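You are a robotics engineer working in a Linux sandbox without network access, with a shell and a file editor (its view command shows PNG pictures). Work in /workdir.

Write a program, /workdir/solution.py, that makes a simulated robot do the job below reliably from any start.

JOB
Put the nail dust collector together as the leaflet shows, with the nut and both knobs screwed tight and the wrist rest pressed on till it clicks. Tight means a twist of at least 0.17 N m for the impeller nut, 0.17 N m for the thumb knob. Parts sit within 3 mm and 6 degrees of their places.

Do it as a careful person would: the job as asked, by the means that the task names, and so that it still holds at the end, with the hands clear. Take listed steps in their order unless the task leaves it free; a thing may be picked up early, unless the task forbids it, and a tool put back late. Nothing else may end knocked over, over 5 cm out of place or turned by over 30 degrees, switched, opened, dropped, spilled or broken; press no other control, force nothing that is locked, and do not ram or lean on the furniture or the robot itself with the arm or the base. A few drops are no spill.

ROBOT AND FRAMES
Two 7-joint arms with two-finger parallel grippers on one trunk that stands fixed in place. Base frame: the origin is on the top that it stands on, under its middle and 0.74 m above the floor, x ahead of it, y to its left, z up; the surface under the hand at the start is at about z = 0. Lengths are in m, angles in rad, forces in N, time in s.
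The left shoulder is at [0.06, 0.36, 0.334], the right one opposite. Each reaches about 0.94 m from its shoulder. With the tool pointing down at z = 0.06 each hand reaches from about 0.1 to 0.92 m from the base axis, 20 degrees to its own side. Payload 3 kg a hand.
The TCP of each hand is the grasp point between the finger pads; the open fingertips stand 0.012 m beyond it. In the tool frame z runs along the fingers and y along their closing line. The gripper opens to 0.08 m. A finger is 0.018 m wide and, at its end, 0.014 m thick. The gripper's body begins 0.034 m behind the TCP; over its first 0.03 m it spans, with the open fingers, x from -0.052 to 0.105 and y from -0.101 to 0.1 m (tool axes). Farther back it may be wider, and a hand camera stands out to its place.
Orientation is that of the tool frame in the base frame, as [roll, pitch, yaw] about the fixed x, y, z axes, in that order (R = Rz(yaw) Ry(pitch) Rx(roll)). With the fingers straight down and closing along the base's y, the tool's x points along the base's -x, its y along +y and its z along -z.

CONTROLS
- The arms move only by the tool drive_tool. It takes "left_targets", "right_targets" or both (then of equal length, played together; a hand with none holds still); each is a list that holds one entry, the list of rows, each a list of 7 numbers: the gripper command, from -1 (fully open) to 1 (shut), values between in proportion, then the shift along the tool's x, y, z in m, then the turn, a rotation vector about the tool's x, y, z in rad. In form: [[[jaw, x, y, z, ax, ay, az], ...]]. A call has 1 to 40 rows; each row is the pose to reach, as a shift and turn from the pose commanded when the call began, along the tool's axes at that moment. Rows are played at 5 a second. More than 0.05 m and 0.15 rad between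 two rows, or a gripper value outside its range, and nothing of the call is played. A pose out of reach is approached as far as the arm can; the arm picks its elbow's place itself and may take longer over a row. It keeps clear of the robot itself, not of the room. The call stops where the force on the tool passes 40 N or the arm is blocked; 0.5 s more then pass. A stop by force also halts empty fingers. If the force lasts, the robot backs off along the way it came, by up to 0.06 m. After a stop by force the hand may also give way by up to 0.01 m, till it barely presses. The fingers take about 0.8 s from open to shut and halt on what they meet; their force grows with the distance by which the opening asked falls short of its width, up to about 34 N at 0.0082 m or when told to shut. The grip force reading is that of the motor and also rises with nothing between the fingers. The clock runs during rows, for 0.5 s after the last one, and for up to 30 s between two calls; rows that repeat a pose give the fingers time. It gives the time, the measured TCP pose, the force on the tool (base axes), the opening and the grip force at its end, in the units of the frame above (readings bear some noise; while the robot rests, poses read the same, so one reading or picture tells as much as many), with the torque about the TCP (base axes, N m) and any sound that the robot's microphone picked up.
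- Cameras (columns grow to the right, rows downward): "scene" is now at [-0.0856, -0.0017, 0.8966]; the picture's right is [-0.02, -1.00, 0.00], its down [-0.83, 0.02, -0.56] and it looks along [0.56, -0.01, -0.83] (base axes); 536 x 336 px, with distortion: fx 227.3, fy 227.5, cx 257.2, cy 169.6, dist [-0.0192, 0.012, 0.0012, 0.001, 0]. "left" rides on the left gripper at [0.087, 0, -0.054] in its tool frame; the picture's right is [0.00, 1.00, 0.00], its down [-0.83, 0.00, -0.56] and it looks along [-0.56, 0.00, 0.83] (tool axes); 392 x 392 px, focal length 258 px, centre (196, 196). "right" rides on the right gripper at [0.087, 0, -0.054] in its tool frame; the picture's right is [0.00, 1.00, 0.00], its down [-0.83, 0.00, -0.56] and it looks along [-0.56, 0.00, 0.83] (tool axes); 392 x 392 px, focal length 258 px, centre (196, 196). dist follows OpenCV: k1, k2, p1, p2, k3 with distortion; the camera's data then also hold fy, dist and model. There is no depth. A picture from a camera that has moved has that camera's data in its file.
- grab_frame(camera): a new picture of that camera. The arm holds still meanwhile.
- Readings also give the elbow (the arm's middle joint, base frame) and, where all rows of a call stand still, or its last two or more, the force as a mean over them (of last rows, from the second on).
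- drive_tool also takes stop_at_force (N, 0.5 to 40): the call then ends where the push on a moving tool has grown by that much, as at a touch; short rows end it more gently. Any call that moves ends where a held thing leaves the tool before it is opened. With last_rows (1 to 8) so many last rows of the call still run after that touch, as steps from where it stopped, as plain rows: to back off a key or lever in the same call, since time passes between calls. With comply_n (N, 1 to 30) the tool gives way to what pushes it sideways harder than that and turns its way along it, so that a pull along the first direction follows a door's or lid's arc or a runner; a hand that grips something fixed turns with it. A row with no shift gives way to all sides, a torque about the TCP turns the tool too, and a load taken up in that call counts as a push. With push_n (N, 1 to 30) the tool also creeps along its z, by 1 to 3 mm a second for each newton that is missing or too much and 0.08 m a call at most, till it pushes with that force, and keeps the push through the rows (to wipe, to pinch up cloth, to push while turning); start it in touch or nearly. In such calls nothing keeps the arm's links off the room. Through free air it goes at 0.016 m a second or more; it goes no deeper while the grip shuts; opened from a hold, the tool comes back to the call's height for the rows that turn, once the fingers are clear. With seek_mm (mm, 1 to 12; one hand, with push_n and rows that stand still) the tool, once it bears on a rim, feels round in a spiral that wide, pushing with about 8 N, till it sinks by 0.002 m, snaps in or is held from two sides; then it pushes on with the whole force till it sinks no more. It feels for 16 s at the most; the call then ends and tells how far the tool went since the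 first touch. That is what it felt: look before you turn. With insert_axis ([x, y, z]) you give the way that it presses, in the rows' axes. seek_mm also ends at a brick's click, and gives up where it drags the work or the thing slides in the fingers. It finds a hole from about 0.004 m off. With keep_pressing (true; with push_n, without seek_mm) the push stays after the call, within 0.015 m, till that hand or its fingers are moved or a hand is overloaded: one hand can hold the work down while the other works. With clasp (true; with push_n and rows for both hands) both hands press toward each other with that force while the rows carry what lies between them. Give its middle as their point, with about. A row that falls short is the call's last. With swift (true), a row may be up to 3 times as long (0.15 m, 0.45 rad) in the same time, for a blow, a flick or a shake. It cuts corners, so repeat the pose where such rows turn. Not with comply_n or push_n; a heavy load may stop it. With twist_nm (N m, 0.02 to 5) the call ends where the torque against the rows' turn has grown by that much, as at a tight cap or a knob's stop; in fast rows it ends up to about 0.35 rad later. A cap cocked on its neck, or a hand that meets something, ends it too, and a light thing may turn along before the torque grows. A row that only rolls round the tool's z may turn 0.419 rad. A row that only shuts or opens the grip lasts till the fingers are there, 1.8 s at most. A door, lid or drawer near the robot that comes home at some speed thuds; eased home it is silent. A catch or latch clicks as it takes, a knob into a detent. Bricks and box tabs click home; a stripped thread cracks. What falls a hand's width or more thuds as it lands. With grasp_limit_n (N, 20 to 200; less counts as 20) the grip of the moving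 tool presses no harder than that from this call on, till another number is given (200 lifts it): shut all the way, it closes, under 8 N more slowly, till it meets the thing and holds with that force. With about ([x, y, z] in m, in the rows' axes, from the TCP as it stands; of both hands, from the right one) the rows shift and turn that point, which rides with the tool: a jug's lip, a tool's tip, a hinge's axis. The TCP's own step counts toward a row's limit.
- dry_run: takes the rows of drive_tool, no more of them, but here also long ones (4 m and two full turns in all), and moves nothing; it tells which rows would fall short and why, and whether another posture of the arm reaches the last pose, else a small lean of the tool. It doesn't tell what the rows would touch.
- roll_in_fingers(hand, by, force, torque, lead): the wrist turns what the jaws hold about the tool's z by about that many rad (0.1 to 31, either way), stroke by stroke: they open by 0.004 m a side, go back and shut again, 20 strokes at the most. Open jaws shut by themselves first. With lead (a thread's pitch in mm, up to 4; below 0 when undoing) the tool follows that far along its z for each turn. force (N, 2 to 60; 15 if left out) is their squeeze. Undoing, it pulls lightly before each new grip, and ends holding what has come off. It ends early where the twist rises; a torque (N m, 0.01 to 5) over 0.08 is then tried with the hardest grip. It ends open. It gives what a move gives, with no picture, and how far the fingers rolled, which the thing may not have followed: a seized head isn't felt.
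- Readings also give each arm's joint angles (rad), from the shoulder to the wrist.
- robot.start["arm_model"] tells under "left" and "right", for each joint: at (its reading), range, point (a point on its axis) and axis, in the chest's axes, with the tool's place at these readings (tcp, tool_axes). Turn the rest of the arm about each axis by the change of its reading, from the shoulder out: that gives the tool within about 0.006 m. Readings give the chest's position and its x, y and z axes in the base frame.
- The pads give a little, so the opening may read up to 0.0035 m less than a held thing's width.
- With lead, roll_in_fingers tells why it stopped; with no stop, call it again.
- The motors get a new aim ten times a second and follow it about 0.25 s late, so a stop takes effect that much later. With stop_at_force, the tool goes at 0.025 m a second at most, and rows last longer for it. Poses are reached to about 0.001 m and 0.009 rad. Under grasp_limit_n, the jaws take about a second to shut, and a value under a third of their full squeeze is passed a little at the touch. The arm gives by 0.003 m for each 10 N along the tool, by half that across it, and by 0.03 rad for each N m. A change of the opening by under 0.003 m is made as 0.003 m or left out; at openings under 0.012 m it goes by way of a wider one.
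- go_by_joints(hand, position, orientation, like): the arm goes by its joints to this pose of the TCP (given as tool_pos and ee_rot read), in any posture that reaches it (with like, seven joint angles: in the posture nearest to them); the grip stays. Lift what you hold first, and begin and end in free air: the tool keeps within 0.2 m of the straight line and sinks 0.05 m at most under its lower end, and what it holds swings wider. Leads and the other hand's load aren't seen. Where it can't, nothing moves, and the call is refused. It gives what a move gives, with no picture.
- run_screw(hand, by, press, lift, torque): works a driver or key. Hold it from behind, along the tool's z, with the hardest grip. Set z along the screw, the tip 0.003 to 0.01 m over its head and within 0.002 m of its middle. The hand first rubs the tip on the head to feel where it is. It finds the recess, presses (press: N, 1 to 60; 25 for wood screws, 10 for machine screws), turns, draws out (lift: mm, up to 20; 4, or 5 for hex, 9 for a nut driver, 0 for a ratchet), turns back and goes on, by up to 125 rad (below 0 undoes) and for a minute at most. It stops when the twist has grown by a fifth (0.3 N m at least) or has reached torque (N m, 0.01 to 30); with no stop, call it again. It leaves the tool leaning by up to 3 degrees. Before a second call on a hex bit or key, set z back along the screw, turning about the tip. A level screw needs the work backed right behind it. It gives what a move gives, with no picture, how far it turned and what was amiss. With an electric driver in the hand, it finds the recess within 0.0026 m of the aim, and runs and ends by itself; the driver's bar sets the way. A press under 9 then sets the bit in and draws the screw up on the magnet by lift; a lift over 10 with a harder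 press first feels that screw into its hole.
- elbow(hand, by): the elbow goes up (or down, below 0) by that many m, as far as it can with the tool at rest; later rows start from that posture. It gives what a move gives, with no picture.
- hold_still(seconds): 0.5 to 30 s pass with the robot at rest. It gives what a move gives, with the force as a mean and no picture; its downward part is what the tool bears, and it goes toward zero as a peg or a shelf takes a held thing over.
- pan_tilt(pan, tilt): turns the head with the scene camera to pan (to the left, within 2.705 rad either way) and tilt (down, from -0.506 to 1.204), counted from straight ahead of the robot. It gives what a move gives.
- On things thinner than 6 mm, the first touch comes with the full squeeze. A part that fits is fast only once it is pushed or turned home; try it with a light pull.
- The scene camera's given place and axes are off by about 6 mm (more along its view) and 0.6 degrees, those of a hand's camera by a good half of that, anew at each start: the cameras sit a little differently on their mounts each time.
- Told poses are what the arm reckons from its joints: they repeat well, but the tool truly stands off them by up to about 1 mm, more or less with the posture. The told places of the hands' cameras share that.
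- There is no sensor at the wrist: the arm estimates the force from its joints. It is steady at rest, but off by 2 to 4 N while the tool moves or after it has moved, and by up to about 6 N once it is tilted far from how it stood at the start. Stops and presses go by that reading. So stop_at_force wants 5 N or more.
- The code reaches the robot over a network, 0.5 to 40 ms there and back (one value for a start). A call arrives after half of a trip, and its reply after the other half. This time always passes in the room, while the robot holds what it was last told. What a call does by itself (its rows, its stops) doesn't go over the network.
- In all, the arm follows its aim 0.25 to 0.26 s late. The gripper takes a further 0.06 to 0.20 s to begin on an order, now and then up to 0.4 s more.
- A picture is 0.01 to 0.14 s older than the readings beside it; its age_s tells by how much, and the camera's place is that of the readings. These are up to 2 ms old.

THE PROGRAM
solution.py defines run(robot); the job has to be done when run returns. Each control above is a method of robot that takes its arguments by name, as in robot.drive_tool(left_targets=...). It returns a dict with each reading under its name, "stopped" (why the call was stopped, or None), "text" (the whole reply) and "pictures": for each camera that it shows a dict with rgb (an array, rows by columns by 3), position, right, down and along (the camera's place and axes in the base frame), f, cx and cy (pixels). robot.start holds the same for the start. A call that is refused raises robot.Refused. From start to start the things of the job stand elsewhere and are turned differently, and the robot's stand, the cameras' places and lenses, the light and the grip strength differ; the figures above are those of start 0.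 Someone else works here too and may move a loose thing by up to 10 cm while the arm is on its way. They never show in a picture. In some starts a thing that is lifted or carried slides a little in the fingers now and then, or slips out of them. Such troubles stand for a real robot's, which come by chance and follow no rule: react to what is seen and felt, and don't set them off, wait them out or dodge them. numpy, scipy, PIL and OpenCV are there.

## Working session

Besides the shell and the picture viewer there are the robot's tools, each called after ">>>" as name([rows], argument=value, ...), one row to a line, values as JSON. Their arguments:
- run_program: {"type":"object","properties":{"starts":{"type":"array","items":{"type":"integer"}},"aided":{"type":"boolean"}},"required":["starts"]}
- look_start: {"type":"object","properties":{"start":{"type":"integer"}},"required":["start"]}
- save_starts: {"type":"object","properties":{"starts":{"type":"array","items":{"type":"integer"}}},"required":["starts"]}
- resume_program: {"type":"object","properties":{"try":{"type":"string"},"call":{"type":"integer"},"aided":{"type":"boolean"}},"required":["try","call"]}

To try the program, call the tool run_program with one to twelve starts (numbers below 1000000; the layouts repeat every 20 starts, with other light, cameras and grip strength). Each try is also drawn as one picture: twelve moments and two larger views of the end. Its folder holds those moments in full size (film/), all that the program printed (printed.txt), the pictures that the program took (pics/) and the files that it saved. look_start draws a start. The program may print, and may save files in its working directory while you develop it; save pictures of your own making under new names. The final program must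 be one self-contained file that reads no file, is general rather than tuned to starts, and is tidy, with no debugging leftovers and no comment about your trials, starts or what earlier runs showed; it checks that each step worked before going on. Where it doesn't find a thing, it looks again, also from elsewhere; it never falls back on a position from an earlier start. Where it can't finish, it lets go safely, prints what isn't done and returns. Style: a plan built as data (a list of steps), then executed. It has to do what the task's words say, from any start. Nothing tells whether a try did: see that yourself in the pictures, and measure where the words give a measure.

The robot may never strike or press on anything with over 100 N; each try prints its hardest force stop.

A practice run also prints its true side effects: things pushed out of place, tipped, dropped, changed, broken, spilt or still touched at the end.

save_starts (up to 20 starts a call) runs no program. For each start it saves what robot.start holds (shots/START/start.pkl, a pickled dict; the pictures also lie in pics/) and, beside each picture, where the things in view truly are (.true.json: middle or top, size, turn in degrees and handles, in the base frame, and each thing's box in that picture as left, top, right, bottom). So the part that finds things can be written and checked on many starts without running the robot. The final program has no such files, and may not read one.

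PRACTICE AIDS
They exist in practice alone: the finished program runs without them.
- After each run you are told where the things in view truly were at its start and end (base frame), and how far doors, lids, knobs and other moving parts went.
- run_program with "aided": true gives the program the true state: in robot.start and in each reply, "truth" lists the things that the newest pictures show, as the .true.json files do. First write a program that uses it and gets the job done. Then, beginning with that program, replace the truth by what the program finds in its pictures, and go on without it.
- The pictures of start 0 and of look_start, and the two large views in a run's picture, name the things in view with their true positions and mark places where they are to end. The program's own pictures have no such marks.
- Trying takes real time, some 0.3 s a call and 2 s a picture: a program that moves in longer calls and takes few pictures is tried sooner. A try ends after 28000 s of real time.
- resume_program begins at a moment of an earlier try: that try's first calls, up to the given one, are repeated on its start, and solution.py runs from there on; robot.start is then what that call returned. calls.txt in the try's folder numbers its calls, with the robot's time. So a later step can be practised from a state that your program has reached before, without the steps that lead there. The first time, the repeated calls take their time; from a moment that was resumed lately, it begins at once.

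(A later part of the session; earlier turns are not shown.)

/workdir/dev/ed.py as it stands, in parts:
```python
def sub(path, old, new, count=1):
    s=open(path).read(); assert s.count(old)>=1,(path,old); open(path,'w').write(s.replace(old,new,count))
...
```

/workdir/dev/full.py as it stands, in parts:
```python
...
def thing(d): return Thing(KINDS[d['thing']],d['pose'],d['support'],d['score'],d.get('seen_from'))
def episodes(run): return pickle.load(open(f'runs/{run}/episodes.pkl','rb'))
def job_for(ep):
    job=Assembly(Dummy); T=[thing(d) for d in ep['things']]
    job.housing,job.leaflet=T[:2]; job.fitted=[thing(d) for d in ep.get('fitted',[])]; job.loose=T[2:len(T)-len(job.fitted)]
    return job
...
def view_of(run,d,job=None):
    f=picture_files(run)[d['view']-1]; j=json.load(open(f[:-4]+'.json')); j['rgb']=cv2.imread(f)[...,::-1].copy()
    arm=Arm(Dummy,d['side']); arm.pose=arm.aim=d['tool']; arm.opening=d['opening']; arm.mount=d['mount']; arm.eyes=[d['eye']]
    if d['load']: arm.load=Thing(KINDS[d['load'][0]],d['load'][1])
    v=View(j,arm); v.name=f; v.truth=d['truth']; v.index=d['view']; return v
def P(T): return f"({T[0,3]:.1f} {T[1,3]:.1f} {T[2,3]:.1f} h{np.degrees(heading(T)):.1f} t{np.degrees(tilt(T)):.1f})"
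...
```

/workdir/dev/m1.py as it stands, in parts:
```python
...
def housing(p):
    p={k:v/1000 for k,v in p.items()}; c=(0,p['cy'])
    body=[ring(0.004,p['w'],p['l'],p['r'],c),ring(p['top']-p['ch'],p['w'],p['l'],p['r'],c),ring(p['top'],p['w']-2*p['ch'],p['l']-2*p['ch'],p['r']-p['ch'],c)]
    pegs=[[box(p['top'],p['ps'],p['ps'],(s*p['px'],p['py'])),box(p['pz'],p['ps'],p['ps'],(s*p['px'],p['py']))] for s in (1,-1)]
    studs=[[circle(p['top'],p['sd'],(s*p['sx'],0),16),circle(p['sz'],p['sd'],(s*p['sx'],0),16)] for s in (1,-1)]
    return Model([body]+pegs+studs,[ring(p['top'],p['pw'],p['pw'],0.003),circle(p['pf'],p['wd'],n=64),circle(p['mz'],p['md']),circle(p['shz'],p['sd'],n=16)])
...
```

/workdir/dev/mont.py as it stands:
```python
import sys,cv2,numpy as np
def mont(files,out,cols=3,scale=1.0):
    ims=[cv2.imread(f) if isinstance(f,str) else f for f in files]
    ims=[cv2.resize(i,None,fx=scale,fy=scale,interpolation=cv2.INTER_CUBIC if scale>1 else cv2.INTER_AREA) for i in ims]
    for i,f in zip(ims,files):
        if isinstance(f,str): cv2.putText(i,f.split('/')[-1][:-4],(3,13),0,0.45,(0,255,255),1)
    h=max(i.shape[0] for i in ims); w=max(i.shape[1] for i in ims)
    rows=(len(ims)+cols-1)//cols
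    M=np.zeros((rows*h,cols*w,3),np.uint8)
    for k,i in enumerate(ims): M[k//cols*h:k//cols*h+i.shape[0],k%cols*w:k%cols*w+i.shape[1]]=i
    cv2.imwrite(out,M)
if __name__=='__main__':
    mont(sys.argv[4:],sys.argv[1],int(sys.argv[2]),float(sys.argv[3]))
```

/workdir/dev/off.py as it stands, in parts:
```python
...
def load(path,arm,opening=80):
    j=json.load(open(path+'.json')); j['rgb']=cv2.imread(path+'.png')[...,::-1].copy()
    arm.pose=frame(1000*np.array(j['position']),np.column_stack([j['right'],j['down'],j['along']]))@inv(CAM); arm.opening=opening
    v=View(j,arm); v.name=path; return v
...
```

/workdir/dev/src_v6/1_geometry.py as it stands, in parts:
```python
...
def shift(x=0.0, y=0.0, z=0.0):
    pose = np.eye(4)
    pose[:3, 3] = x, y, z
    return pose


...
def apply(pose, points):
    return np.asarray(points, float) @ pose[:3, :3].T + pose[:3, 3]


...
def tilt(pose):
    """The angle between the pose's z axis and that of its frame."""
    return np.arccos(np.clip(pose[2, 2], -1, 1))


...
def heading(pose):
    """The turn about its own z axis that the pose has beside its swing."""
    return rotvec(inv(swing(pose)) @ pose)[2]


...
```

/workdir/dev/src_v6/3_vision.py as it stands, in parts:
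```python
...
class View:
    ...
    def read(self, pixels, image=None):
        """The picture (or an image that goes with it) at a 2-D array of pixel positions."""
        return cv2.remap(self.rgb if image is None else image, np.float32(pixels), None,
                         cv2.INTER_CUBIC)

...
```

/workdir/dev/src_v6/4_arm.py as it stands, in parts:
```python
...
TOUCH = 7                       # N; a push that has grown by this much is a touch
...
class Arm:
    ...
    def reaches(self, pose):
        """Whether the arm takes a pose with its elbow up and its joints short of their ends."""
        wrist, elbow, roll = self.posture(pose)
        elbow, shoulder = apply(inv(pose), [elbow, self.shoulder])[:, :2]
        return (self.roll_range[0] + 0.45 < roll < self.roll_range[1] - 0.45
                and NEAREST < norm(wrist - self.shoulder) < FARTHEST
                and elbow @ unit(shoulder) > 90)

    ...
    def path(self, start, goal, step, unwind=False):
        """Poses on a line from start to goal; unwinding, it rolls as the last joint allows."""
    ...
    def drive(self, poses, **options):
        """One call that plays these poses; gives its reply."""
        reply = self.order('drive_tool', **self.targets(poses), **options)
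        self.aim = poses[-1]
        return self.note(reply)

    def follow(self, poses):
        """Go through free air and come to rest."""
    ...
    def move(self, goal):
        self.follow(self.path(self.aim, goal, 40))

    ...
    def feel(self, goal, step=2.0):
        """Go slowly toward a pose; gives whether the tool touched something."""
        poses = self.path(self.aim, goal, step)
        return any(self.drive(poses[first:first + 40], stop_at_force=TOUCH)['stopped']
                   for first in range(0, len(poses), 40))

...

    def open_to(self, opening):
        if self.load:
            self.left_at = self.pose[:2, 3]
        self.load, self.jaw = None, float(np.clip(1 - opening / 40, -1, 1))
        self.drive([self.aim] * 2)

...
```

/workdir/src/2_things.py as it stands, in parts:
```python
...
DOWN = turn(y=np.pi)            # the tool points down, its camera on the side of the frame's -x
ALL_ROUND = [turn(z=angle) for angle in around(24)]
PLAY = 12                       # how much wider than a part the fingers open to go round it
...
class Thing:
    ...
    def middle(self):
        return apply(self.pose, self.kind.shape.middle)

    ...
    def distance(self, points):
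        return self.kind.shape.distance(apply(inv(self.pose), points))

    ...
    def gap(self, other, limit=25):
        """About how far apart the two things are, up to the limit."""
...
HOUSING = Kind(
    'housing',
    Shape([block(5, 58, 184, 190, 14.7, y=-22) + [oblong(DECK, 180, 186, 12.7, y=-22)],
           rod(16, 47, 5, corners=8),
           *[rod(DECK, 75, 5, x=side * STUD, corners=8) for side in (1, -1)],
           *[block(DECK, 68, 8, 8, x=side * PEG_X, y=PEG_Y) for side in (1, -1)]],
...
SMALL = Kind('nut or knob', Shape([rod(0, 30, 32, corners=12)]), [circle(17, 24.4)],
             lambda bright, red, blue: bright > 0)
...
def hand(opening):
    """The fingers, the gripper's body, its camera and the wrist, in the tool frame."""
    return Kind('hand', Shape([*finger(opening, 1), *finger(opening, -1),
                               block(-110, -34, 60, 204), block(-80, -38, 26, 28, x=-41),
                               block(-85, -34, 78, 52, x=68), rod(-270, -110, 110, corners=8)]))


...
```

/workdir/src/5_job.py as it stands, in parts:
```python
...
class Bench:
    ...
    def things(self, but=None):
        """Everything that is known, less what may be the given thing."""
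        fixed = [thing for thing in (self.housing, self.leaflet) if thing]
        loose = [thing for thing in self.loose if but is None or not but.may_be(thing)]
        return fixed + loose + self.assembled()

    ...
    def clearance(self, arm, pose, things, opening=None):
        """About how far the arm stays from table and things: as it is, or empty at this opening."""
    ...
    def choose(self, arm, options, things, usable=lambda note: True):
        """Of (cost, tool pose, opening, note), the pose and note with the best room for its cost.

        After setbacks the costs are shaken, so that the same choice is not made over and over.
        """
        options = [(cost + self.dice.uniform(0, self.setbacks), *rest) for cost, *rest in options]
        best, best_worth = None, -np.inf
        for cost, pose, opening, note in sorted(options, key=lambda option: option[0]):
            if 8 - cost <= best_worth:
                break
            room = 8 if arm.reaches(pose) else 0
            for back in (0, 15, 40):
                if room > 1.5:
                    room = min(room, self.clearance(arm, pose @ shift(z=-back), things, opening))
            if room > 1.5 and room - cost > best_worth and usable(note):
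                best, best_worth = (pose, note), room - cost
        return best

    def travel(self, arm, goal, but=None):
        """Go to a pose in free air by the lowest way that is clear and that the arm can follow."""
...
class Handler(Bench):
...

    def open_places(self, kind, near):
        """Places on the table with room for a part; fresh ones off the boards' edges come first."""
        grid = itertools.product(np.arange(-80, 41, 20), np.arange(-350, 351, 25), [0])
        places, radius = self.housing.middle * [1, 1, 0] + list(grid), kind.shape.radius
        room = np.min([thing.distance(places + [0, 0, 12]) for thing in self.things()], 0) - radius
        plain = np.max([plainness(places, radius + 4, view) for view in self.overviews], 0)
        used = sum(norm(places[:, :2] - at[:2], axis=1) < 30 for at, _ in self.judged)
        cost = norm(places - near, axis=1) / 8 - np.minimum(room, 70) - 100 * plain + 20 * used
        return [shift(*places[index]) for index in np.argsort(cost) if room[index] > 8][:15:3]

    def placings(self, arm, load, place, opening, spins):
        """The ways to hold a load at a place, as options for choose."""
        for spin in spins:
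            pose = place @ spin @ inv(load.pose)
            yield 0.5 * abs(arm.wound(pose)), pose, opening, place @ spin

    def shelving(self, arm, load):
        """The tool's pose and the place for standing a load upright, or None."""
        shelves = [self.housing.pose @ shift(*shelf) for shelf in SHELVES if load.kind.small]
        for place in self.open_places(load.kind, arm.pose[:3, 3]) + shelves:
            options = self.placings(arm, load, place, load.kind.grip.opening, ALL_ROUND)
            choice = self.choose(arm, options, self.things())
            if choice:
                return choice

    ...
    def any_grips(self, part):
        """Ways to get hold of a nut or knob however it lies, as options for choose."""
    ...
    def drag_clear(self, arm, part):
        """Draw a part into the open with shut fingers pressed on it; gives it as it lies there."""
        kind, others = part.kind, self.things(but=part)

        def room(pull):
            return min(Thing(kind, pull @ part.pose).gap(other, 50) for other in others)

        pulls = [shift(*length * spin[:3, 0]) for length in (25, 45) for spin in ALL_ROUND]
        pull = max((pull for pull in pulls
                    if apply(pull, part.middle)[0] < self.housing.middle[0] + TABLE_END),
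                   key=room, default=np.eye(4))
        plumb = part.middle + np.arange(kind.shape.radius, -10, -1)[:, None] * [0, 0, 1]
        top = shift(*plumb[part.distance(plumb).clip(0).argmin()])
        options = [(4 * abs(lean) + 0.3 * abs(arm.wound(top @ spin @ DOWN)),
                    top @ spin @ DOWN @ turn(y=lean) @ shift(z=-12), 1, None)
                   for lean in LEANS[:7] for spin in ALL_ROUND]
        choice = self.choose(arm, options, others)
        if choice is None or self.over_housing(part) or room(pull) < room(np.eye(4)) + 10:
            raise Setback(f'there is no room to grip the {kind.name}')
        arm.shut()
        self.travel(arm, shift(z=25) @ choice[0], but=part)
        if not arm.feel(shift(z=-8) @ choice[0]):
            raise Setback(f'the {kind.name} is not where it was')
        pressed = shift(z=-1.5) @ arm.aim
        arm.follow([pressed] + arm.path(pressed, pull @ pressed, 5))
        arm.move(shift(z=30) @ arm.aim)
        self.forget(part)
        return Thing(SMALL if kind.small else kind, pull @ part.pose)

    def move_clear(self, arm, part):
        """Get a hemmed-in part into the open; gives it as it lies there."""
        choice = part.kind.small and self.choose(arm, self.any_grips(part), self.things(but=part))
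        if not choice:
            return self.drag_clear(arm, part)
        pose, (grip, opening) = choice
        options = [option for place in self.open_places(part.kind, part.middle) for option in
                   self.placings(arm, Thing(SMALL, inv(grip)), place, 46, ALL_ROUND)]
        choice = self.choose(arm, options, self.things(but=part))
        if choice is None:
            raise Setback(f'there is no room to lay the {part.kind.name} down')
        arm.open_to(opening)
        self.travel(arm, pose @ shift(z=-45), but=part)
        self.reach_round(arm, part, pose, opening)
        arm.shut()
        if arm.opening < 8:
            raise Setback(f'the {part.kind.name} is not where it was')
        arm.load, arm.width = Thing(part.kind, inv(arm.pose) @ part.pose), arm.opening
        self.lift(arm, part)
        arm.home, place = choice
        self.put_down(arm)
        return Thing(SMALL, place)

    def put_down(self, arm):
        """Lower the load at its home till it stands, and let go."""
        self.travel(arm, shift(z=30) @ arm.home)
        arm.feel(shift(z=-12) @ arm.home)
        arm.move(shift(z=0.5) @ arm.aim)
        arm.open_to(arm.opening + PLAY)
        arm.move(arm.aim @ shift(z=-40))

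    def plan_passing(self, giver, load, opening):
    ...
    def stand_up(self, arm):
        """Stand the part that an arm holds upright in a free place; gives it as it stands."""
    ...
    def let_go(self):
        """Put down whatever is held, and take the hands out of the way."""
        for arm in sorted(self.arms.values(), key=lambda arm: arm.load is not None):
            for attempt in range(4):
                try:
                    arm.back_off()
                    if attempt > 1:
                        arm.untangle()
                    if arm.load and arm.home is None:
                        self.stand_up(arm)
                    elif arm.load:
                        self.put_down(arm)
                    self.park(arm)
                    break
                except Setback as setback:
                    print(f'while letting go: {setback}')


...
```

```bash
cd /workdir && python3 dev/lg.py 037_start150 1340 1372 full | cut -c1-260 | head -50; echo ======; python3 dev/lg.py 037_start158 120 175 brief | cut -c1-260 | head -40
```

```text
1340 2157 l n3  (521.3 17.2 126.6 h7.1 t0.3) f[-0.9 -0.1 0.2] m[-0.19 -0.12 0.19] w66.3 q1 0.913 e32
1341 2157 fit [233, 234, 235, 236] knob(521.8 16.6 59.9 h-127.5 t0.0) sup0.69 sc182.47 truth [([0.425, -0.115, 0.014], 118.0, 0), ([0.521, 0.017, 0.074], -117.0, 0)]
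1341 2157 fit [236] knob(521.8 16.6 59.9 h-127.5 t0.0) sup0.64 sc44.96 truth [([0.425, -0.115, 0.014], 118.0, 0), ([0.521, 0.017, 0.074], -117.0, 0)]
1342 2159 l n2  (521.3 17.1 126.5 h7.2 t0.3) f[-0.9 -0.1 0.3] m[-0.21 -0.12 0.19] w36.3 q1 0.913 e32
1343 2161 l n6 F (521.7 17.1 106.7 h7.2 t0.3) f[-0.9 -2.0 0.4] m[0.11 -0.26 0.2] w36.3 q1 0.901 e33
1344 2162 l n3 F (521.4 16.8 95.3 h7.2 t0.3) f[-0.1 -1.7 -0.6] m[0.03 -0.21 0.24] w36.3 q1 0.894 e35
1345 2163 l n2 F (521.6 16.8 90.4 h7.7 t0.2) f[0.6 -0.2 -0.2] m[-0.1 0.06 0.09] w36.3 q1 0.899 e35
1346 2164 l n2 F (521.3 16.8 86.4 h7.7 t0.2) f[-0.1 0.0 0.5] m[-0.19 -0.16 0.27] w36.3 q1 0.895 e36
1347 2165 l n2  (521.3 16.6 86.6 h7.3 t0.1) f[-1.5 0.6 0.3] m[-0.32 -0.12 0.18] w23.8 q1 0.89 e35
1348 2166 l n2  (522.0 17.1 116.5 h7.3 t0.1) f[-0.8 0.6 0.9] m[-0.24 -0.32 -0.07] w23.8 q1 0.902 e32
1348 2166 -> pick load (-0.5 0.0 26.7 h0.0 t0.1) pinch 0 lean 0 bank 0 along -0.0
1348 2166 RESULT knob held after drops 2
1348 2166 let_go
1350 2167 l n3  (521.8 16.1 156.3 h7.3 t0.1) f[-0.1 0.0 -1.2] m[-0.1 -0.12 0.07] w23.8 q1 0.916 e27
1350 2167 put_down left
1352 2170 l n11  (472.1 384.5 81.2 h-44.7 t0.4) f[1.1 -0.1 0.1] m[-0.04 -0.25 0.11] w23.8 q1 0.36 e27
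1353 2171 l n2  (471.8 384.4 57.9 h-45.1 t0.3) f[-0.8 0.1 -0.7] m[-0.15 -0.19 0.13] w23.8 q1 0.307 e34
1354 2174 l n22 F (471.8 384.0 32.8 h-45.1 t0.3) f[-1.4 -0.4 -1.3] m[-0.09 -0.28 0.06] w23.8 q1 0.237 e36 stops so far: 1 the hardest at 60 N | stopped in row 16 (left): the force on the tool passed its limit at 60 N (the readings are from after the stop) is n
1355 2175 l n2  (472.1 384.1 32.7 h-45.1 t0.3) f[-0.4 0.3 0.7] m[-0.17 -0.21 0.15] w23.8 q1 0.237 e36 stops so far: 2 the hardest at 60 N | stopped in row 2 (left): the force on the tool passed its limit at 40 N (the readings are from after the stop) is now th
1355 2175 SETBACK the left arm was stopped: stopped in row 2 (left): the force on the tool passed its limit at 40 N (the readings are from after the stop) is now the measured one
1356 2176 l n3  (471.5 384.2 72.9 h-45.1 t0.3) f[0.5 0.0 0.0] m[-0.18 -0.09 -0.1] w23.8 q1 0.337 e29 stops so far: 2 the hardest at 60 N
1356 2176 put_down left
1358 2177 l n2  (472.1 383.3 56.6 h-45.0 t0.3) f[-0.6 0.4 -0.9] m[-0.28 -0.09 0.2] w23.8 q1 0.3 e34 stops so far: 2 the hardest at 60 N
1359 2181 l n21 F (472.3 383.3 32.7 h-45.1 t0.3) f[0.1 0.1 1.1] m[-0.1 -0.06 0.03] w23.8 q1 0.232 e36 stops so far: 2 the hardest at 60 N | stopped in row 14 (left): TOUCH
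1360 2181 l n2  (472.2 383.3 32.6 h-45.1 t0.3) f[0.0 0.1 -0.2] m[-0.08 -0.08 0.07] w23.8 q1 0.234 e36 stops so far: 2 the hardest at 60 N
1361 2182 l n2  (472.0 383.4 33.0 h-45.1 t0.3) f[0.0 -0.7 0.3] m[-0.05 -0.13 0.21] w32.0 q1 0.234 e36 stops so far: 3 the hardest at 60 N | stopped in row 1 (left): the force on the tool passed its limit at 40 N (the readings are from after the stop) is now th
1362 2183 l n3  (471.9 383.5 72.6 h-45.1 t0.3) f[0.0 0.6 -0.8] m[-0.18 -0.18 -0.05] w36.0 q1 0.33 e29 stops so far: 3 the hardest at 60 N
1364 2184 l n2  (472.2 383.5 79.9 h-45.1 t0.3) f[0.2 -0.5 -1.2] m[-0.09 -0.07 -0.03] w36.0 q1 0.342 e26 stops so far: 3 the hardest at 60 N
1365 2186 l n8  (470.1 470.2 329.9 h0.2 t0.1) f[-1.4 -0.3 0.3] m[0.0 -0.31 0.03] w36.0 q1 0.175 e53 stops so far: 3 the hardest at 60 N
1365 2186 carry_out wrist rest clicked on
1365 2186 guesses wrist rest
1365 2186 survey
1367 2188 l n2  (470.1 470.2 329.8 h0.1 t0.1) f[-1.4 -0.2 0.3] m[-0.01 -0.31 0.04] w79.9 q1 0.173 e53 stops so far: 3 the hardest at 60 N
1369 2191 l n7  (589.7 288.4 347.5 h-0.1 t34.2) f[-0.9 -0.2 -0.1] m[-0.08 -0.17 0.09] w79.9 q1 0.312 e18 stops so far: 3 the hardest at 60 N
1372 2193 l n7  (470.0 469.8 329.1 h0.1 t0.0) f[-0.3 -1.9 0.4] m[0.18 -0.26 0.16] w79.9 q1 0.201 e56 stops so far: 3 the hardest at 60 N
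======
129 178 best [26, 27, 28] housing(457.5 -106.7 -0.0 h84.8 t0.0) sup0.70 sc383.54 | next sup0.21 sc-155 t0 0.3s truth [([0.48, -0.109, 0.038], 85.0, 0)]
129 178 -> guesses [ 476. -203.   13.] 0.27; [ 483. -209.   45.] 0.64; [ 480. -458.   45.] 0.18; [348. -42.  45.] 0.12
129 178 TRUE {(482.0, -218.0, 45.0, 69)}
130 178 sight right
139 208 -> measure_housing True
150 217 identify impeller(475.8 -203.0 3.0 h0.0 t0.0) sup0.00 sc0.27
150 217 identify took 10.1s [32, 33, 34] truth [([0.482, -0.218, 0.045], 155.0, 69)]
150 217 -> identify impeller(482.3 -208.3 41.3 h162.8 t68.7) sup0.70 sc498.40
150 217 pick right impeller(482.3 -208.3 41.3 h162.8 t68.7) sup0.70 sc498.40
161 242 -> pick load (10.9 0.0 22.8 h0.0 t30.4) pinch 0 lean -30 bank 0 along -0.0
161 242 stand_up right
161 242 SETBACK there is no room to stand the impeller up
161 242 let_go
163 243 put_down right
166 249 r n21 F (480.2 -231.6 51.8 h-83.0 t40.7) f[-1.2 -3.0 2.9] m[-0.02 -0.09 0.15] w25.1 q1 -0.504 e83 stopped in row 18 (right): TOUCH
171 255 carry_out impeller on the shaft
171 255 guesses impeller
```

```bash
cd /workdir && ls runs/037_start150; cat runs/037_start150/printed.txt | tail -30; grep -n "leaflet" runs/037_start150/log.txt | sed -n '1p;$p' | cut -c1-300; sed -n '1350,1364p' runs/037_start150/calls.txt | cut -c1-250; python3 dev/lg.py 037_start150 1352 1362 fullall | cut -c1-400
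```

```text
calls.txt
episodes.pkl
film
film.png
log.txt
pics
printed.txt
solution.py
while letting go: the left arm was stopped: stopped in row 2 (left hand): the force on the tool passed its limit at 40 N (the readings are from after the stop); the commanded pose is now the measured one
11:[  15   11.5]   best [1, 2, 3] leaflet(276.3 -34.5 0.0 h86.0 t0.0) mid[180.1 -27.7 132.5] sup0.82 sc93.93 | next sup0.58 sc46 t0 0.1s truth []
1701:[1733 2717.9]   best [300, 301, 302] leaflet(271.2 -30.0 0.0 h86.0 t0.0) mid[174.9 -23.3 132.5] sup0.79 sc89.06 | next sup0.54 sc39 t0 0.2s truth []
1350 2167.4 s drive_tool
1351 2167.5 s dry_run
1352 2170.2 s drive_tool
1353 2171.2 s drive_tool
1354 2174.7 s drive_tool
1355 2175.5 s drive_tool
1356 2176.6 s drive_tool
1357 2176.7 s dry_run
1358 2177.6 s drive_tool
1359 2181.0 s drive_tool
1360 2181.9 s drive_tool
1361 2182.7 s drive_tool
1362 2183.8 s drive_tool
1363 2183.9 s dry_run
1364 2184.8 s drive_tool
1352 2170 drive l n11  (472.1 384.5 81.2 h-44.7 t0.4) f[1.1, -0.1, 0.1] m[-0.04, -0.25, 0.11] w23.8 q1 0.36 q5-7[0.206, 0.307, -0.984]~-0.83 e27
1353 2171 drive l n2  (471.8 384.4 57.9 h-45.1 t0.3) f[-0.8, 0.1, -0.7] m[-0.15, -0.19, 0.13] w23.8 q1 0.307 q5-7[0.302, 0.246, -1.061]~-0.84 e34
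1354 2174 drive l n22 F (471.8 384.0 32.8 h-45.1 t0.3) f[-1.4, -0.4, -1.3] m[-0.09, -0.28, 0.06] w23.8 q1 0.237 q5-7[0.377, 0.187, -1.121]~-0.84 e36 stops so far: 1, the hardest at 60 N | stopped in row 16 (left): the force on the tool passed its limit at 60 N
1355 2175 drive l n2  (472.1 384.1 32.7 h-45.1 t0.3) f[-0.4, 0.3, 0.7] m[-0.17, -0.21, 0.15] w23.8 q1 0.237 q5-7[0.377, 0.185, -1.121]~-0.83 e36 stops so far: 2, the hardest at 60 N | stopped in row 2 (left): the force on the tool passed its limit at 40 N (the
1355 2175 SETBACK the left arm was stopped: stopped in row 2 (left): the force on the tool passed its limit at 40 N (the readings are from after the stop) is now the measured one
1356 2176 drive l n3  (471.5 384.2 72.9 h-45.1 t0.3) f[0.5, 0.0, 0.0] m[-0.18, -0.09, -0.1] w23.8 q1 0.337 q5-7[0.239, 0.283, -1.014]~-0.84 e29 stops so far: 2, the hardest at 60 N
1356 2176 put_down left
1358 2177 drive l n2  (472.1 383.3 56.6 h-45.0 t0.3) f[-0.6, 0.4, -0.9] m[-0.28, -0.09, 0.2] w23.8 q1 0.3 q5-7[0.302, 0.243, -1.059]~-0.83 e34 stops so far: 2, the hardest at 60 N
1359 2181 drive l n21 F (472.3 383.3 32.7 h-45.1 t0.3) f[0.1, 0.1, 1.1] m[-0.1, -0.06, 0.03] w23.8 q1 0.232 q5-7[0.37, 0.183, -1.114]~-0.83 e36 stops so far: 2, the hardest at 60 N | stopped in row 14 (left): TOUCH
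1360 2181 drive l n2  (472.2 383.3 32.6 h-45.1 t0.3) f[0.0, 0.1, -0.2] m[-0.08, -0.08, 0.07] w23.8 q1 0.234 q5-7[0.37, 0.185, -1.114]~-0.83 e36 stops so far: 2, the hardest at 60 N
1361 2182 drive l n2  (472.0 383.4 33.0 h-45.1 t0.3) f[0.0, -0.7, 0.3] m[-0.05, -0.13, 0.21] w32.0 q1 0.234 q5-7[0.368, 0.187, -1.114]~-0.83 e36 stops so far: 3, the hardest at 60 N | stopped in row 1 (left): the force on the tool passed its limit at 40 N (the
1362 2183 drive l n3  (471.9 383.5 72.6 h-45.1 t0.3) f[0.0, 0.6, -0.8] m[-0.18, -0.18, -0.05] w36.0 q1 0.33 q5-7[0.234, 0.283, -1.011]~-0.84 e29 stops so far: 3, the hardest at 60 N
```

```bash
cd /workdir && cat > dev/e20.py <<'E'
exec(open('dev/full.py').read())
run='037_start150'
E=episodes(run)
e=[e for e in E if e['name']=='survey' and e['call']>=1365][0]
v=view_of(run,e['views'][0]); print(v.name)
for t in v.truth: print(t['name'],t['centre'],t['size'],t['yaw'],t['tilt'])
cv2.imwrite('sv/a.png',cv2.resize(cv2.imread(v.name),None,fx=2,fy=2))
E
OMP_NUM_THREADS=1 python3 dev/e20.py
```

```text
runs/037_start150/pics/1430_left.png
collector housing [0.453, 0.034, 0.038] [0.184, 0.19, 0.075] 78.0 0
fan impeller [0.393, -0.216, 0.016] [0.092, 0.092, 0.02] 80.0 0
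pleated filter [0.431, 0.038, 0.069] [0.114, 0.114, 0.029] 78.0 0
top grille [0.432, 0.038, 0.075] [0.178, 0.127, 0.03] 78.0 0
impeller nut [0.463, 0.245, 0.008] [0.025, 0.025, 0.015] -171.0 0
thumb knob [0.425, -0.115, 0.014] [0.025, 0.025, 0.027] 118.0 0
thumb knob [0.471, 0.384, 0.02] [0.025, 0.025, 0.027] -169.0 0
wrist rest [0.501, -0.333, 0.017] [0.15, 0.034, 0.022] 113.0 0
filter board [0.451, 0.357, 0.003] [0.2, 0.29, 0.006] 91.0 0
impeller board [0.442, -0.238, 0.003] [0.2, 0.22, 0.006] 82.0 0
```

View /workdir/sv/a.png

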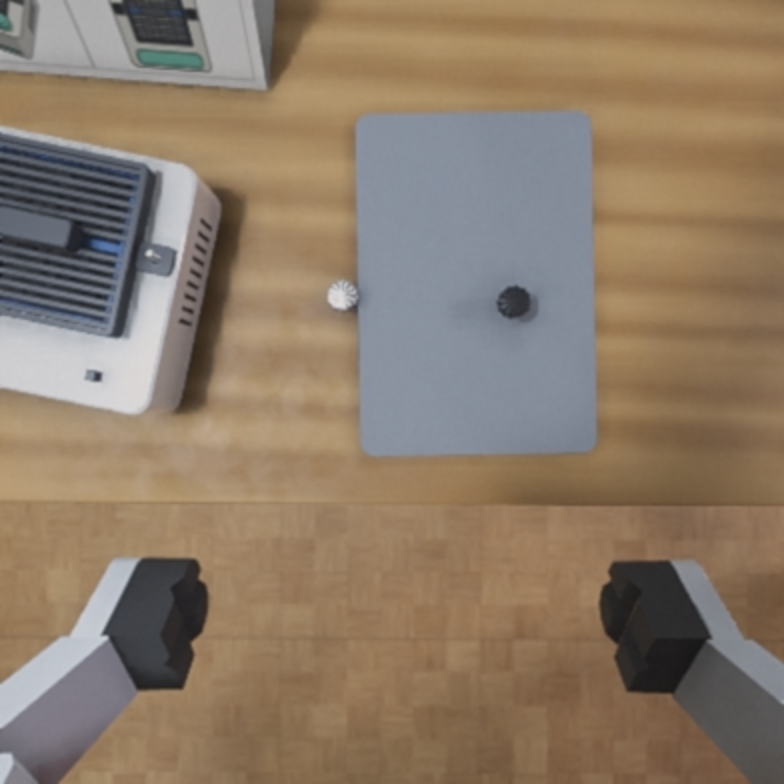

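```bash
cd /workdir && grep -l "passed its limit" runs/*/log.txt | while read f; do echo "== $f"; grep "passed its limit" $f | sed 's/m\[[^]]*\]//; s/q5-7[^ ]* [^ ]* [^ ]*//; s/stops so far.*passed its limit/LIMIT/' | cut -c1-170 | head -4; done 2>/dev/null | tail -90
```

```text
== runs/014_start12/log.txt
[ 199  350.4]    drive r n2  (378.9 -170.7 27.0 h45.0 t0.2) f[-0.9, 0.2, 2.3]  w39.8  right joints allow a turn about the tool's z of: [3.316, -2.443] | LIMIT at 40 N (th
[ 199  350.4] SETBACK the right arm was stopped: stopped in row 1 (right hand): the force on the tool passed its limit at 40 N (the readings are from after the stop); the
== runs/015_start3/log.txt
[ 285  461.0]    drive r n7 {'stop_at_force': 7} (468.7 -153.7 61.0 h70.1 t0.0) f[-0.1, -0.5, -1.3]  w24.0  e32 LIMIT at 40 N (the readings are from after the
== runs/027_start13/log.txt
[1752 2460.2]    drive r n5  (529.7 -39.4 107.9 h175.8 t0.7) f[-0.7, -0.5, -2.1]  w80.0  e75 LIMIT at 40 N (the readings are from after the stop); the commanded pose is n
[1752 2460.2] SETBACK the right arm was stopped: stopped in row 5 (right hand): the force on the tool passed its limit at 40 N (the readings are from after the stop); the
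== runs/032_start73/log.txt
[2212 3252.4]    drive l n2  (496.7 82.3 22.7 h-98.0 t15.2) f[-3.7, 0.3, 5.2]  w23.4 q1 0.211  e56 LIMIT at 54 N (the readings are from after the stop); the commanded pos
== runs/037_start148/log.txt
[ 188  296.5]    drive r n11  (402.0 -255.1 40.9 h59.8 t0.3) f[0.3, 0.0, 0.7]  w0.7 q1 -1.981  e96 LIMIT at 49 N (the readings are from after the stop); the commanded pos
[ 188  296.5] SETBACK the right arm was stopped: stopped in row 6 (right hand): the force on the tool passed its limit at 49 N (the readings are from after the stop); the
== runs/037_start150/log.txt
[1354 2174.7]    drive l n22 {'stop_at_force': 7} (471.8 384.0 32.8 h-45.1 t0.3) f[-1.4, -0.4, -1.3]  w23.8 q1 0.237  e36 LIMIT at 60 N (the readings are from after the s
[1355 2175.5]    drive l n2  (472.1 384.1 32.7 h-45.1 t0.3) f[-0.4, 0.3, 0.7]  w23.8 q1 0.237  e36 LIMIT at 40 N (the readings are from after the stop); the commanded pos
[1355 2175.5] SETBACK the left arm was stopped: stopped in row 2 (left hand): the force on the tool passed its limit at 40 N (the readings are from after the stop); the c
[1361 2182.7]    drive l n2  (472.0 383.4 33.0 h-45.1 t0.3) f[0.0, -0.7, 0.3]  w32.0 q1 0.234  e36 LIMIT at 40 N (the readings are from after the stop); the commanded pos
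```

```bash
cd /workdir && python3 dev/lg.py 037_start154 0 1200 steps | cut -c1-200 | grep -n "drag\|RESULT\|INJECT\|SETBACK\|ident" | head -40
```

```text
2:94 140 -> identify None
3:134 218 -> identify impeller(507.4 -507.2 -0.1 h-142.6 t0.0) sup0.84 sc702.54
5:147 239 INJECT impeller [ 515.35 -127.34  110.  ]
6:149 244 SETBACK the impeller slipped out of the fingers
8:190 301 -> identify impeller(517.4 -165.0 40.7 h-178.6 t67.5) sup0.71 sc516.92
11:220 351 -> identify impeller(499.2 -365.7 5.5 h-134.9 t0.0) sup0.79 sc641.89
16:254 400 RESULT impeller fitted after drops 1
18:294 462 -> identify nut(476.7 -283.0 5.9 h24.0 t0.0) sup0.57 sc80.21
20:307 486 INJECT nut [ 503.91 -132.39  110.  ]
21:309 490 SETBACK the nut slipped out of the fingers
24:382 599 -> identify nut(488.9 -186.3 -0.5 h-153.5 t0.0) sup0.57 sc79.70
27:413 651 -> identify nut(518.2 -316.5 5.8 h-165.7 t0.0) sup0.60 sc92.12
29:426 678 INJECT nut [ 517.05 -136.18  110.  ]
30:428 681 SETBACK the nut slipped out of the fingers
32:469 740 -> identify None
33:479 765 -> identify knob(567.4 -202.0 -0.3 h113.7 t0.0) sup0.73 sc152.75
34:489 788 -> identify nut(517.1 -172.2 -0.2 h-1.4 t0.0) sup0.64 sc104.30
36:489 788 drag_clear right nut(517.1 -172.2 -0.2 h-1.4 t0.0) sup0.64 sc104.30
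37:507 839 -> identify nut(517.0 -172.3 -0.1 h-142.6 t0.0) sup0.66 sc112.21
39:507 839 drag_clear right nut(517.0 -172.3 -0.1 h-142.6 t0.0) sup0.66 sc112.21
40:526 891 -> identify None
41:565 970 -> identify nut(517.1 -171.8 -0.5 h102.5 t0.0) sup0.64 sc107.30
43:565 970 drag_clear right nut(517.1 -171.8 -0.5 h102.5 t0.0) sup0.64 sc107.30
44:583 1021 -> identify None
45:624 1102 -> identify nut(517.1 -171.5 -0.1 h-119.1 t0.0) sup0.65 sc107.35
47:624 1102 drag_clear right nut(517.1 -171.5 -0.1 h-119.1 t0.0) sup0.65 sc107.35
48:631 1137 SETBACK the nut will not stand upright
50:672 1200 -> identify None
51:682 1228 -> identify knob(454.5 -232.6 -0.3 h75.5 t0.0) sup0.69 sc137.84
52:692 1252 -> identify nut(517.0 -171.1 -0.2 h0.0 t0.0) sup0.68 sc117.31
54:692 1252 drag_clear right nut(517.0 -171.1 -0.2 h0.0 t0.0) sup0.68 sc117.31
55:709 1298 -> identify nut(516.5 -171.2 -0.4 h84.2 t0.0) sup0.68 sc118.10
57:709 1298 drag_clear right nut(516.5 -171.2 -0.4 h84.2 t0.0) sup0.68 sc118.10
58:727 1353 -> identify nut(514.7 -169.6 -0.2 h38.9 t0.0) sup0.67 sc115.70
60:727 1353 drag_clear right nut(514.7 -169.6 -0.2 h38.9 t0.0) sup0.67 sc115.70
61:745 1408 -> identify None
62:784 1482 -> identify nut(514.7 -169.8 -0.1 h-102.7 t0.0) sup0.64 sc107.05
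64:784 1482 drag_clear right nut(514.7 -169.8 -0.1 h-102.7 t0.0) sup0.64 sc107.05
65:791 1519 SETBACK the nut will not stand upright
66:795 1524 RESULT nut FAILED after drops 2
```

```bash
cd /workdir && python3 dev/lg.py 037_start154 489 497 full | cut -c1-200; cat > dev/e20.py <<'E'
exec(open('dev/full.py').read())
run='037_start154'
E=episodes(run)
e=[e for e in E if e['name']=='identify' and e['call']==489][0]
V=[view_of(run,d) for d in e['args'][1]]
for t in V[0].truth: print(t['name'],t['centre'],t['size'],t['yaw'],t['tilt'])
cv2.imwrite('sv/a.png',np.hstack([cv2.imread(v.name) for v in V]))
E
OMP_NUM_THREADS=1 python3 dev/e20.py
```

```text
489 788 identify nut or knob(522.6 -186.2 30.0 h0.0 t0.0) sup0.00 sc0.51
489 788 shade nut [ 517. -172.    7.] 0.66
489 788 identify took 17.5s [96, 97, 98] truth [([0.538, -0.067, 0.038], 84.0, 0), ([0.516, -0.064, 0.026], 129.0, 0), ([0.462, 0.287, 0.021], 85.0, 0), ([0.612, 0.273, 0.021], 85.0, 0), ([0.517, -0.1
489 788 -> identify nut(517.1 -172.2 -0.2 h-1.4 t0.0) sup0.64 sc104.30
489 788 move_clear right nut(517.1 -172.2 -0.2 h-1.4 t0.0) sup0.64 sc104.30
489 788 drag_clear right nut(517.1 -172.2 -0.2 h-1.4 t0.0) sup0.64 sc104.30
490 817 r n2  (523.1 -186.3 111.7 h-26.6 t0.1) f[0.6 -0.1 -1.0] m[-0.01 0.07 0.22] w0.0 q1 0.162 e15
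492 818 r n2  (522.3 -186.4 125.6 h-26.6 t0.1) f[-0.5 -0.2 -0.8] m[-0.03 -0.06 0.22] w0.0 q1 0.159 e14
493 821 r n15  (516.0 -178.1 125.5 h-105.2 t30.1) f[-0.7 0.2 -0.3] m[-0.03 0.25 0.04] w0.0 q1 -0.047 e21
494 822 r n3  (515.8 -178.2 48.5 h-105.1 t30.1) f[-1.5 0.0 0.7] m[-0.14 0.06 0.01] w0.0 q1 -0.068 e52
495 825 r n17 F (516.0 -178.3 29.7 h-105.1 t30.1) f[0.5 -0.9 0.6] m[0.01 0.23 0.27] w0.0 q1 -0.098 e65 stopped in row 13 (right): TOUCH
496 828 r n8  (509.1 -202.8 28.4 h-105.1 t30.1) f[-0.5 -0.5 0.6] m[0.03 0.33 0.31] w0.0 q1 -0.138 e61
497 828 r n2  (509.2 -202.6 57.8 h-105.1 t30.1) f[-0.6 -0.2 -0.2] m[-0.09 0.26 0.02] w0.0 q1 -0.127 e47
collector housing [0.538, -0.067, 0.038] [0.184, 0.19, 0.075] 84.0 0
fan impeller [0.516, -0.064, 0.026] [0.092, 0.092, 0.02] 129.0 0
pleated filter [0.462, 0.287, 0.021] [0.114, 0.114, 0.029] 85.0 0
top grille [0.612, 0.273, 0.021] [0.178, 0.127, 0.03] 85.0 0
impeller nut [0.517, -0.173, 0.008] [0.025, 0.025, 0.015] -73.0 0
thumb knob [0.567, -0.202, 0.014] [0.025, 0.025, 0.027] 160.0 0
thumb knob [0.454, -0.233, 0.014] [0.025, 0.025, 0.027] 107.0 0
wrist rest [0.617, -0.349, 0.017] [0.15, 0.034, 0.022] 92.0 0
impeller board [0.529, -0.337, 0.003] [0.2, 0.22, 0.006] 92.0 0
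dust collector leaflet [0.242, 0.051, 0.133] [0.42, 0.193, 0.265] 99.0 0
filter board [0.539, 0.28, 0.003] [0.2, 0.29, 0.006] 85.0 0
```

View /workdir/sv/a.png

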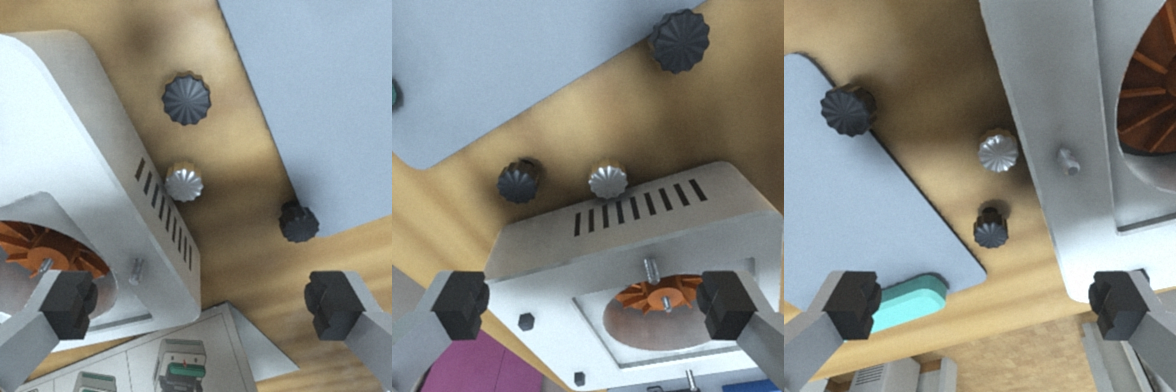

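```bash
cd /workdir && cat > dev/e21.py <<'E'
exec(open('dev/full.py').read())
run='037_start154'
E=episodes(run)
for e in [e for e in E if e['name']=='move_clear' and e['call']<800][:9]:
    job=job_for(e); arm=job.arms[e['args'][0]['arm']]; part=thing(e['args'][1])
    T=job.things(but=part)
    print(e['call'],P(part.pose),[(t.kind.name[:6],np.round(t.middle).tolist()) for t in T if norm(t.middle-part.middle)<130])
    res=[]
    for cost,pose,op,note in job.any_grips(part):
        if not arm.reaches(pose): continue
        h=Thing(hand(round(op)),pose)
        g=h.gap(job.housing)
        if g<0: continue
        res.append((job.clearance(arm,pose,T,op),g,P(pose@DOWN),op))
    res.sort(key=lambda r:-r[0]); print([(round(a,1),round(b,1),c,round(d)) for a,b,c,d in res[:3]])
    if e['call']>520: break
E
OMP_NUM_THREADS=1 python3 dev/e21.py
```

```text
489 (517.1 -172.2 -0.2 h-1.4 t0.0) [('housin', [538.0, -66.0, 40.0]), ('nut or', [567.0, -201.0, 18.0]), ('nut or', [454.0, -232.0, 18.0]), ('impell', [516.0, -64.0, 26.0])]
[(np.float64(1.0), np.float64(1.0), '(514.6 -178.8 21.7 h-110.8 t30.6)', 32), (np.float64(0.8), np.float64(0.8), '(514.4 -179.2 17.8 h-110.8 t38.2)', 32), (np.float64(0.8), np.float64(0.8), '(514.4 -179.2 21.8 h-110.8 t38.2)', 32)]
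507 (517.0 -172.3 -0.1 h-142.6 t0.0) [('housin', [538.0, -66.0, 40.0]), ('nut or', [567.0, -201.0, 18.0]), ('nut or', [454.0, -232.0, 18.0]), ('impell', [516.0, -64.0, 26.0])]
[(np.float64(1.1), np.float64(1.1), '(514.5 -178.9 21.8 h-110.8 t30.6)', 32), (np.float64(0.9), np.float64(0.9), '(514.3 -179.3 17.9 h-110.8 t38.2)', 32), (np.float64(0.9), np.float64(0.9), '(514.3 -179.3 21.9 h-110.8 t38.2)', 32)]
565 (517.1 -171.8 -0.5 h102.5 t0.0) [('housin', [539.0, -66.0, 40.0]), ('nut or', [455.0, -231.0, 18.0]), ('nut or', [567.0, -200.0, 18.0]), ('impell', [517.0, -64.0, 26.0])]
[(np.float64(0.7), np.float64(0.7), '(514.6 -178.4 21.4 h-110.8 t30.6)', 32), (np.float64(0.5), np.float64(0.5), '(514.4 -178.8 17.5 h-110.8 t38.2)', 32), (np.float64(0.5), np.float64(0.5), '(514.4 -178.8 21.5 h-110.8 t38.2)', 32)]
```

```bash
cd /workdir && cat > dev/e21.py <<'E'
exec(open('dev/full.py').read())
run='037_start154'
E=episodes(run)
e=[e for e in E if e['name']=='move_clear'][0]
job=job_for(e); arm=job.arms[e['args'][0]['arm']]; part=thing(e['args'][1])
T=job.things(but=part)
print(apply(inv(job.housing.pose),part.middle),P(job.housing.pose))
for cost,pose,op,note in job.any_grips(part):
    if abs(np.degrees(heading(pose@DOWN))+95.8)>2 or op>35 or tilt(pose@DOWN)<0.3: continue
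    h=Thing(hand(round(op)),pose)
    pts=apply(pose,h.kind.shape.points); d=job.housing.distance(pts)
    hp=apply(job.housing.pose,HOUSING.shape.points); d2=h.distance(hp)
    if min(d.min(),d2.min())>-1: print(P(pose@DOWN),arm.reaches(pose),f'{job.clearance(arm,pose,T,op):.1f} {d.min():.1f}',h.kind.shape.points[d.argmin()],f'{d2.min():.1f}',HOUSING.shape.points[d2.argmin()],[round(h.gap(t),1) for t in T if t.kind is SMALL])
E
OMP_NUM_THREADS=1 python3 dev/e21.py
```

```text
[-107.38  -11.51    7.01] (516.4 -64.2 0.0 h84.2 t0.0)
(516.9 -174.3 17.7 h-95.8 t30.6) True -3.6 3.6 [ 9.  17.5 12. ] -0.4 [-80.13   0.    75.  ] [np.float64(-3.6), np.float64(3.2)]
(516.9 -174.3 21.7 h-95.8 t30.6) True -1.4 3.6 [ 9.  17.5 12. ] 3.0 [-80.13   0.    75.  ] [np.float64(-1.4), np.float64(4.4)]
(516.4 -179.2 17.7 h-95.8 t30.6) True -4.5 8.6 [ 9.  17.5 12. ] 2.1 [-80.13   0.    75.  ] [np.float64(-4.5), np.float64(-0.8)]
(516.4 -179.2 21.7 h-95.8 t30.6) True -2.1 8.6 [ 9.  17.5 12. ] 5.5 [-80.13   0.    75.  ] [np.float64(-2.1), np.float64(2.1)]
(516.8 -174.7 17.8 h-95.8 t38.2) True -4.4 3.4 [ 9.  17.5 12. ] 7.4 [-80.13   0.    75.  ] [np.float64(-4.4), np.float64(-2.3)]
(516.8 -174.7 21.8 h-95.8 t38.2) True -2.8 3.4 [ 9.  17.5 12. ] 10.6 [-80.13   0.    75.  ] [np.float64(-2.8), np.float64(0.1)]
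(516.3 -179.7 17.8 h-95.8 t38.2) True -6.0 8.4 [  9.   -27.22  12.  ] 10.5 [-80.13   0.    75.  ] [np.float64(-6.0), np.float64(-4.8)]
(516.3 -179.7 21.8 h-95.8 t38.2) True -3.5 8.4 [  9.   -27.22  12.  ] 13.7 [-80.13   0.    75.  ] [np.float64(-3.5), np.float64(-2.3)]
(516.8 -175.1 17.6 h-95.8 t45.8) True -8.5 3.4 [ 9.  17.5 12. ] 9.9 [-92.    -3.71   5.  ] [np.float64(-6.8), np.float64(-8.5)]
(516.8 -175.1 21.6 h-95.8 t45.8) True -5.6 3.4 [ 9.  17.5 12. ] 12.7 [-92.    -3.71   5.  ] [np.float64(-4.7), np.float64(-5.6)]
(516.3 -180.1 17.6 h-95.8 t45.8) True -9.3 8.4 [ 9.  24.5 12. ] 13.5 [-92.    -3.71   5.  ] [np.float64(-6.1), np.float64(-9.3)]
(516.3 -180.1 21.6 h-95.8 t45.8) True -6.5 8.4 [ 9.  24.5 12. ] 16.3 [-92.    -3.71   5.  ] [np.float64(-4.4), np.float64(-6.5)]
```

```bash
cd /workdir && cat dev/ed.py && cat > /tmp/p.py <<'E'
exec(open('dev/ed.py').read())
sub(J,'''        After setbacks the costs are shaken, so that the same choice is not made over and over.
        """
        options = [(cost + self.dice.uniform(0, self.setbacks), *rest) for cost, *rest in options]
        best, best_worth = None, -np.inf
''','''        After setbacks less room will do, and the costs are shaken so that the choice may differ.
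        """
        options = [(cost + self.dice.uniform(0, self.setbacks), *rest) for cost, *rest in options]
        best, best_worth, least = None, -np.inf, max(1.5 - 0.4 * self.setbacks, 0)
''')
sub(J,'''                if room > 1.5:
''','''                if room > least:
''')
sub(J,'''            if room > 1.5 and room''','''            if room > least and room''')
sub(J,'''    def open_places(self, kind, near):
        """Places on the table with room for a part; fresh ones off the boards' edges come first."""
        grid = itertools.product(np.arange(-80, 41, 20), np.arange(-350, 351, 25), [0])
''','''    def open_places(self, arm, kind, near):
        """Places on the table with room for a part; fresh ones off the boards' edges come first."""
        grid = itertools.product(np.arange(-80, 41, 20), arm.sign * np.arange(-250, 451, 25), [0])
''')
sub(J,'''        return [shift(*places[index]) for index in np.argsort(cost) if room[index] > 8][:15:3]
''','''        chosen = []
        for index in np.argsort(cost):
            if room[index] > 8 and all(norm(places[index] - place) > 40 for place in chosen):
                chosen.append(places[index])
        return [shift(*place) for place in chosen[:12]]
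''')
sub(J,'self.open_places(load.kind, arm.pose[:3, 3])','self.open_places(arm, load.kind, arm.pose[:3, 3])')
sub(J,'''        options = [option for place in self.open_places(part.kind, part.middle) for option in
                   self.placings(arm, Thing(SMALL, inv(grip)), place, 46, ALL_ROUND)]
''','''        options = [option for place in self.open_places(arm, part.kind, part.middle)[:4]
                   for option in self.placings(arm, Thing(SMALL, inv(grip)), place, 46, ALL_ROUND)]
''')
sub(J,'''        arm.follow([pressed] + arm.path(pressed, pull @ pressed, 5))
''','''        arm.move(pressed)
        arm.drive(arm.path(pressed, pull @ pressed, 4), stop_at_force=2 * TOUCH)
''')
sub(J,'''        self.travel(arm, shift(z=30) @ arm.home)
        arm.feel(shift(z=-12) @ arm.home)
        arm.move(shift(z=0.5) @ arm.aim)
        arm.open_to(arm.opening + PLAY)
        arm.move(arm.aim @ shift(z=-40))
''','''        self.travel(arm, shift(z=30) @ arm.home)
        arm.set_down(42)
''')
sub(J,'''"""Lower the load at its home till it stands, and let go."""''','''"""Take the load to its home and leave it there."""''')
sub(A,'''    def open_to(self, opening):
''','''    def set_down(self, depth):
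        """Lower the load till it stands, by this much at most, and let go."""
        self.feel(shift(z=-depth) @ self.aim)
        self.move(shift(z=0.5) @ self.aim)
        self.open_to(self.opening + PLAY)
        self.move(self.aim @ shift(z=-40))

    def open_to(self, opening):
''')
sub(J,'''                    if arm.load and arm.home is None:
                        self.stand_up(arm)
''','''                    if arm.load and attempt > 2:
                        arm.set_down(arm.aim[2, 3])
                    elif arm.load and arm.home is None:
                        self.stand_up(arm)
''')
E
python3 /tmp/p.py && cat > dev/e22.py <<'E'
exec(open('dev/full.py').read())
for run,call in (('037_start154',2056),('037_start158',161),('037_start148',1405),('037_start159',1874)):
    E=episodes(run)
    e=[e for e in E if e['name']=='stand_up' and e['call']>=call-3][0]
    sv=[x for x in E if x['name']=='survey' and x['call']<call][-1]
    job=job_for(e); job.overviews=[view_of(run,d) for d in sv['views']]
    arm=job.arms[e['args'][0]['arm']]; arm.load=thing(e['args'][0]['load'])
    arm.pose=shift(560,0,200) if 'rest' in arm.load.kind.name else shift(480,-230,80)
    t0=time.time(); pl=job.open_places(arm,arm.load.kind,arm.pose[:3,3]); c=job.shelving(arm,arm.load)
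    print(run,arm.side,arm.load.kind.name,P(job.housing.pose),[tuple(np.round(p[:2,3]).astype(int).tolist()) for p in pl],c and P(c[1]),f'{time.time()-t0:.1f}s')
    print('   ',[(t.kind.name[:6],np.round(t.middle[:2]).astype(int).tolist()) for t in job.loose])
E
OMP_NUM_THREADS=1 python3 dev/e22.py
```

```text
def sub(path, old, new, count=1):
    s=open(path).read(); assert s.count(old)>=1,(path,old); open(path,'w').write(s.replace(old,new,count))
def between(path, a, b, new):
    s=open(path).read(); i=s.index(a); j=s.index(b,i); open(path,'w').write(s[:i]+new+s[j:])
G='src/1_geometry.py'; T='src/2_things.py'; V='src/3_vision.py'; A='src/4_arm.py'; J='src/5_job.py'; L='dev/layer.py'
037_start154 left wrist rest (516.9 -64.6 0.0 h84.1 t0.0) [(539, -317), (459, -317), (559, 383), (499, 383), (459, 358), (459, 133), (499, -292), (579, -292), (579, 333), (459, -267), (459, 308), (499, 333)] (458.8 -316.9 0.0 h-135.0 t0.0) 0.1s
    [('nut or', [526, 219]), ('nut or', [515, -172]), ('nut or', [280, 283])]
037_start158 right impeller (457.5 -106.4 0.0 h84.6 t0.0) [(399, -534), (499, -434), (439, -559), (439, -359), (499, -384), (439, -409), (399, -434), (479, 66), (399, -259), (439, -459), (419, -309), (499, -559)] None 0.2s
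    [('filter', [457, 294]), ('grille', [637, 222]), ('wrist ', [628, -486]), ('nut or', [524, -251]), ('nut or', [606, -285]), ('nut or', [572, -362])]
037_start148 left wrist rest (406.4 -75.9 0.0 h102.2 t0.0) [(428, 379), (368, 379), (348, 329), (368, 154), (408, 129), (348, 279), (468, 354), (368, 104), (468, 129), (408, 329)] (427.9 378.8 0.0 h-75.0 t0.0) 0.1s
    [('impell', [359, -275]), ('nut or', [391, -222]), ('nut or', [448, 228]), ('nut or', [340, -219])]
037_start159 left wrist rest (430.6 -10.6 0.0 h76.2 t0.0) [(392, -266), (432, -241), (392, -216), (492, -241), (372, 434), (492, 434), (432, 434), (372, 384)] (392.0 -265.8 0.0 h-105.0 t0.0) 0.1s
    [('nut or', [487, 171]), ('nut or', [504, -378]), ('nut or', [450, 313])]
```

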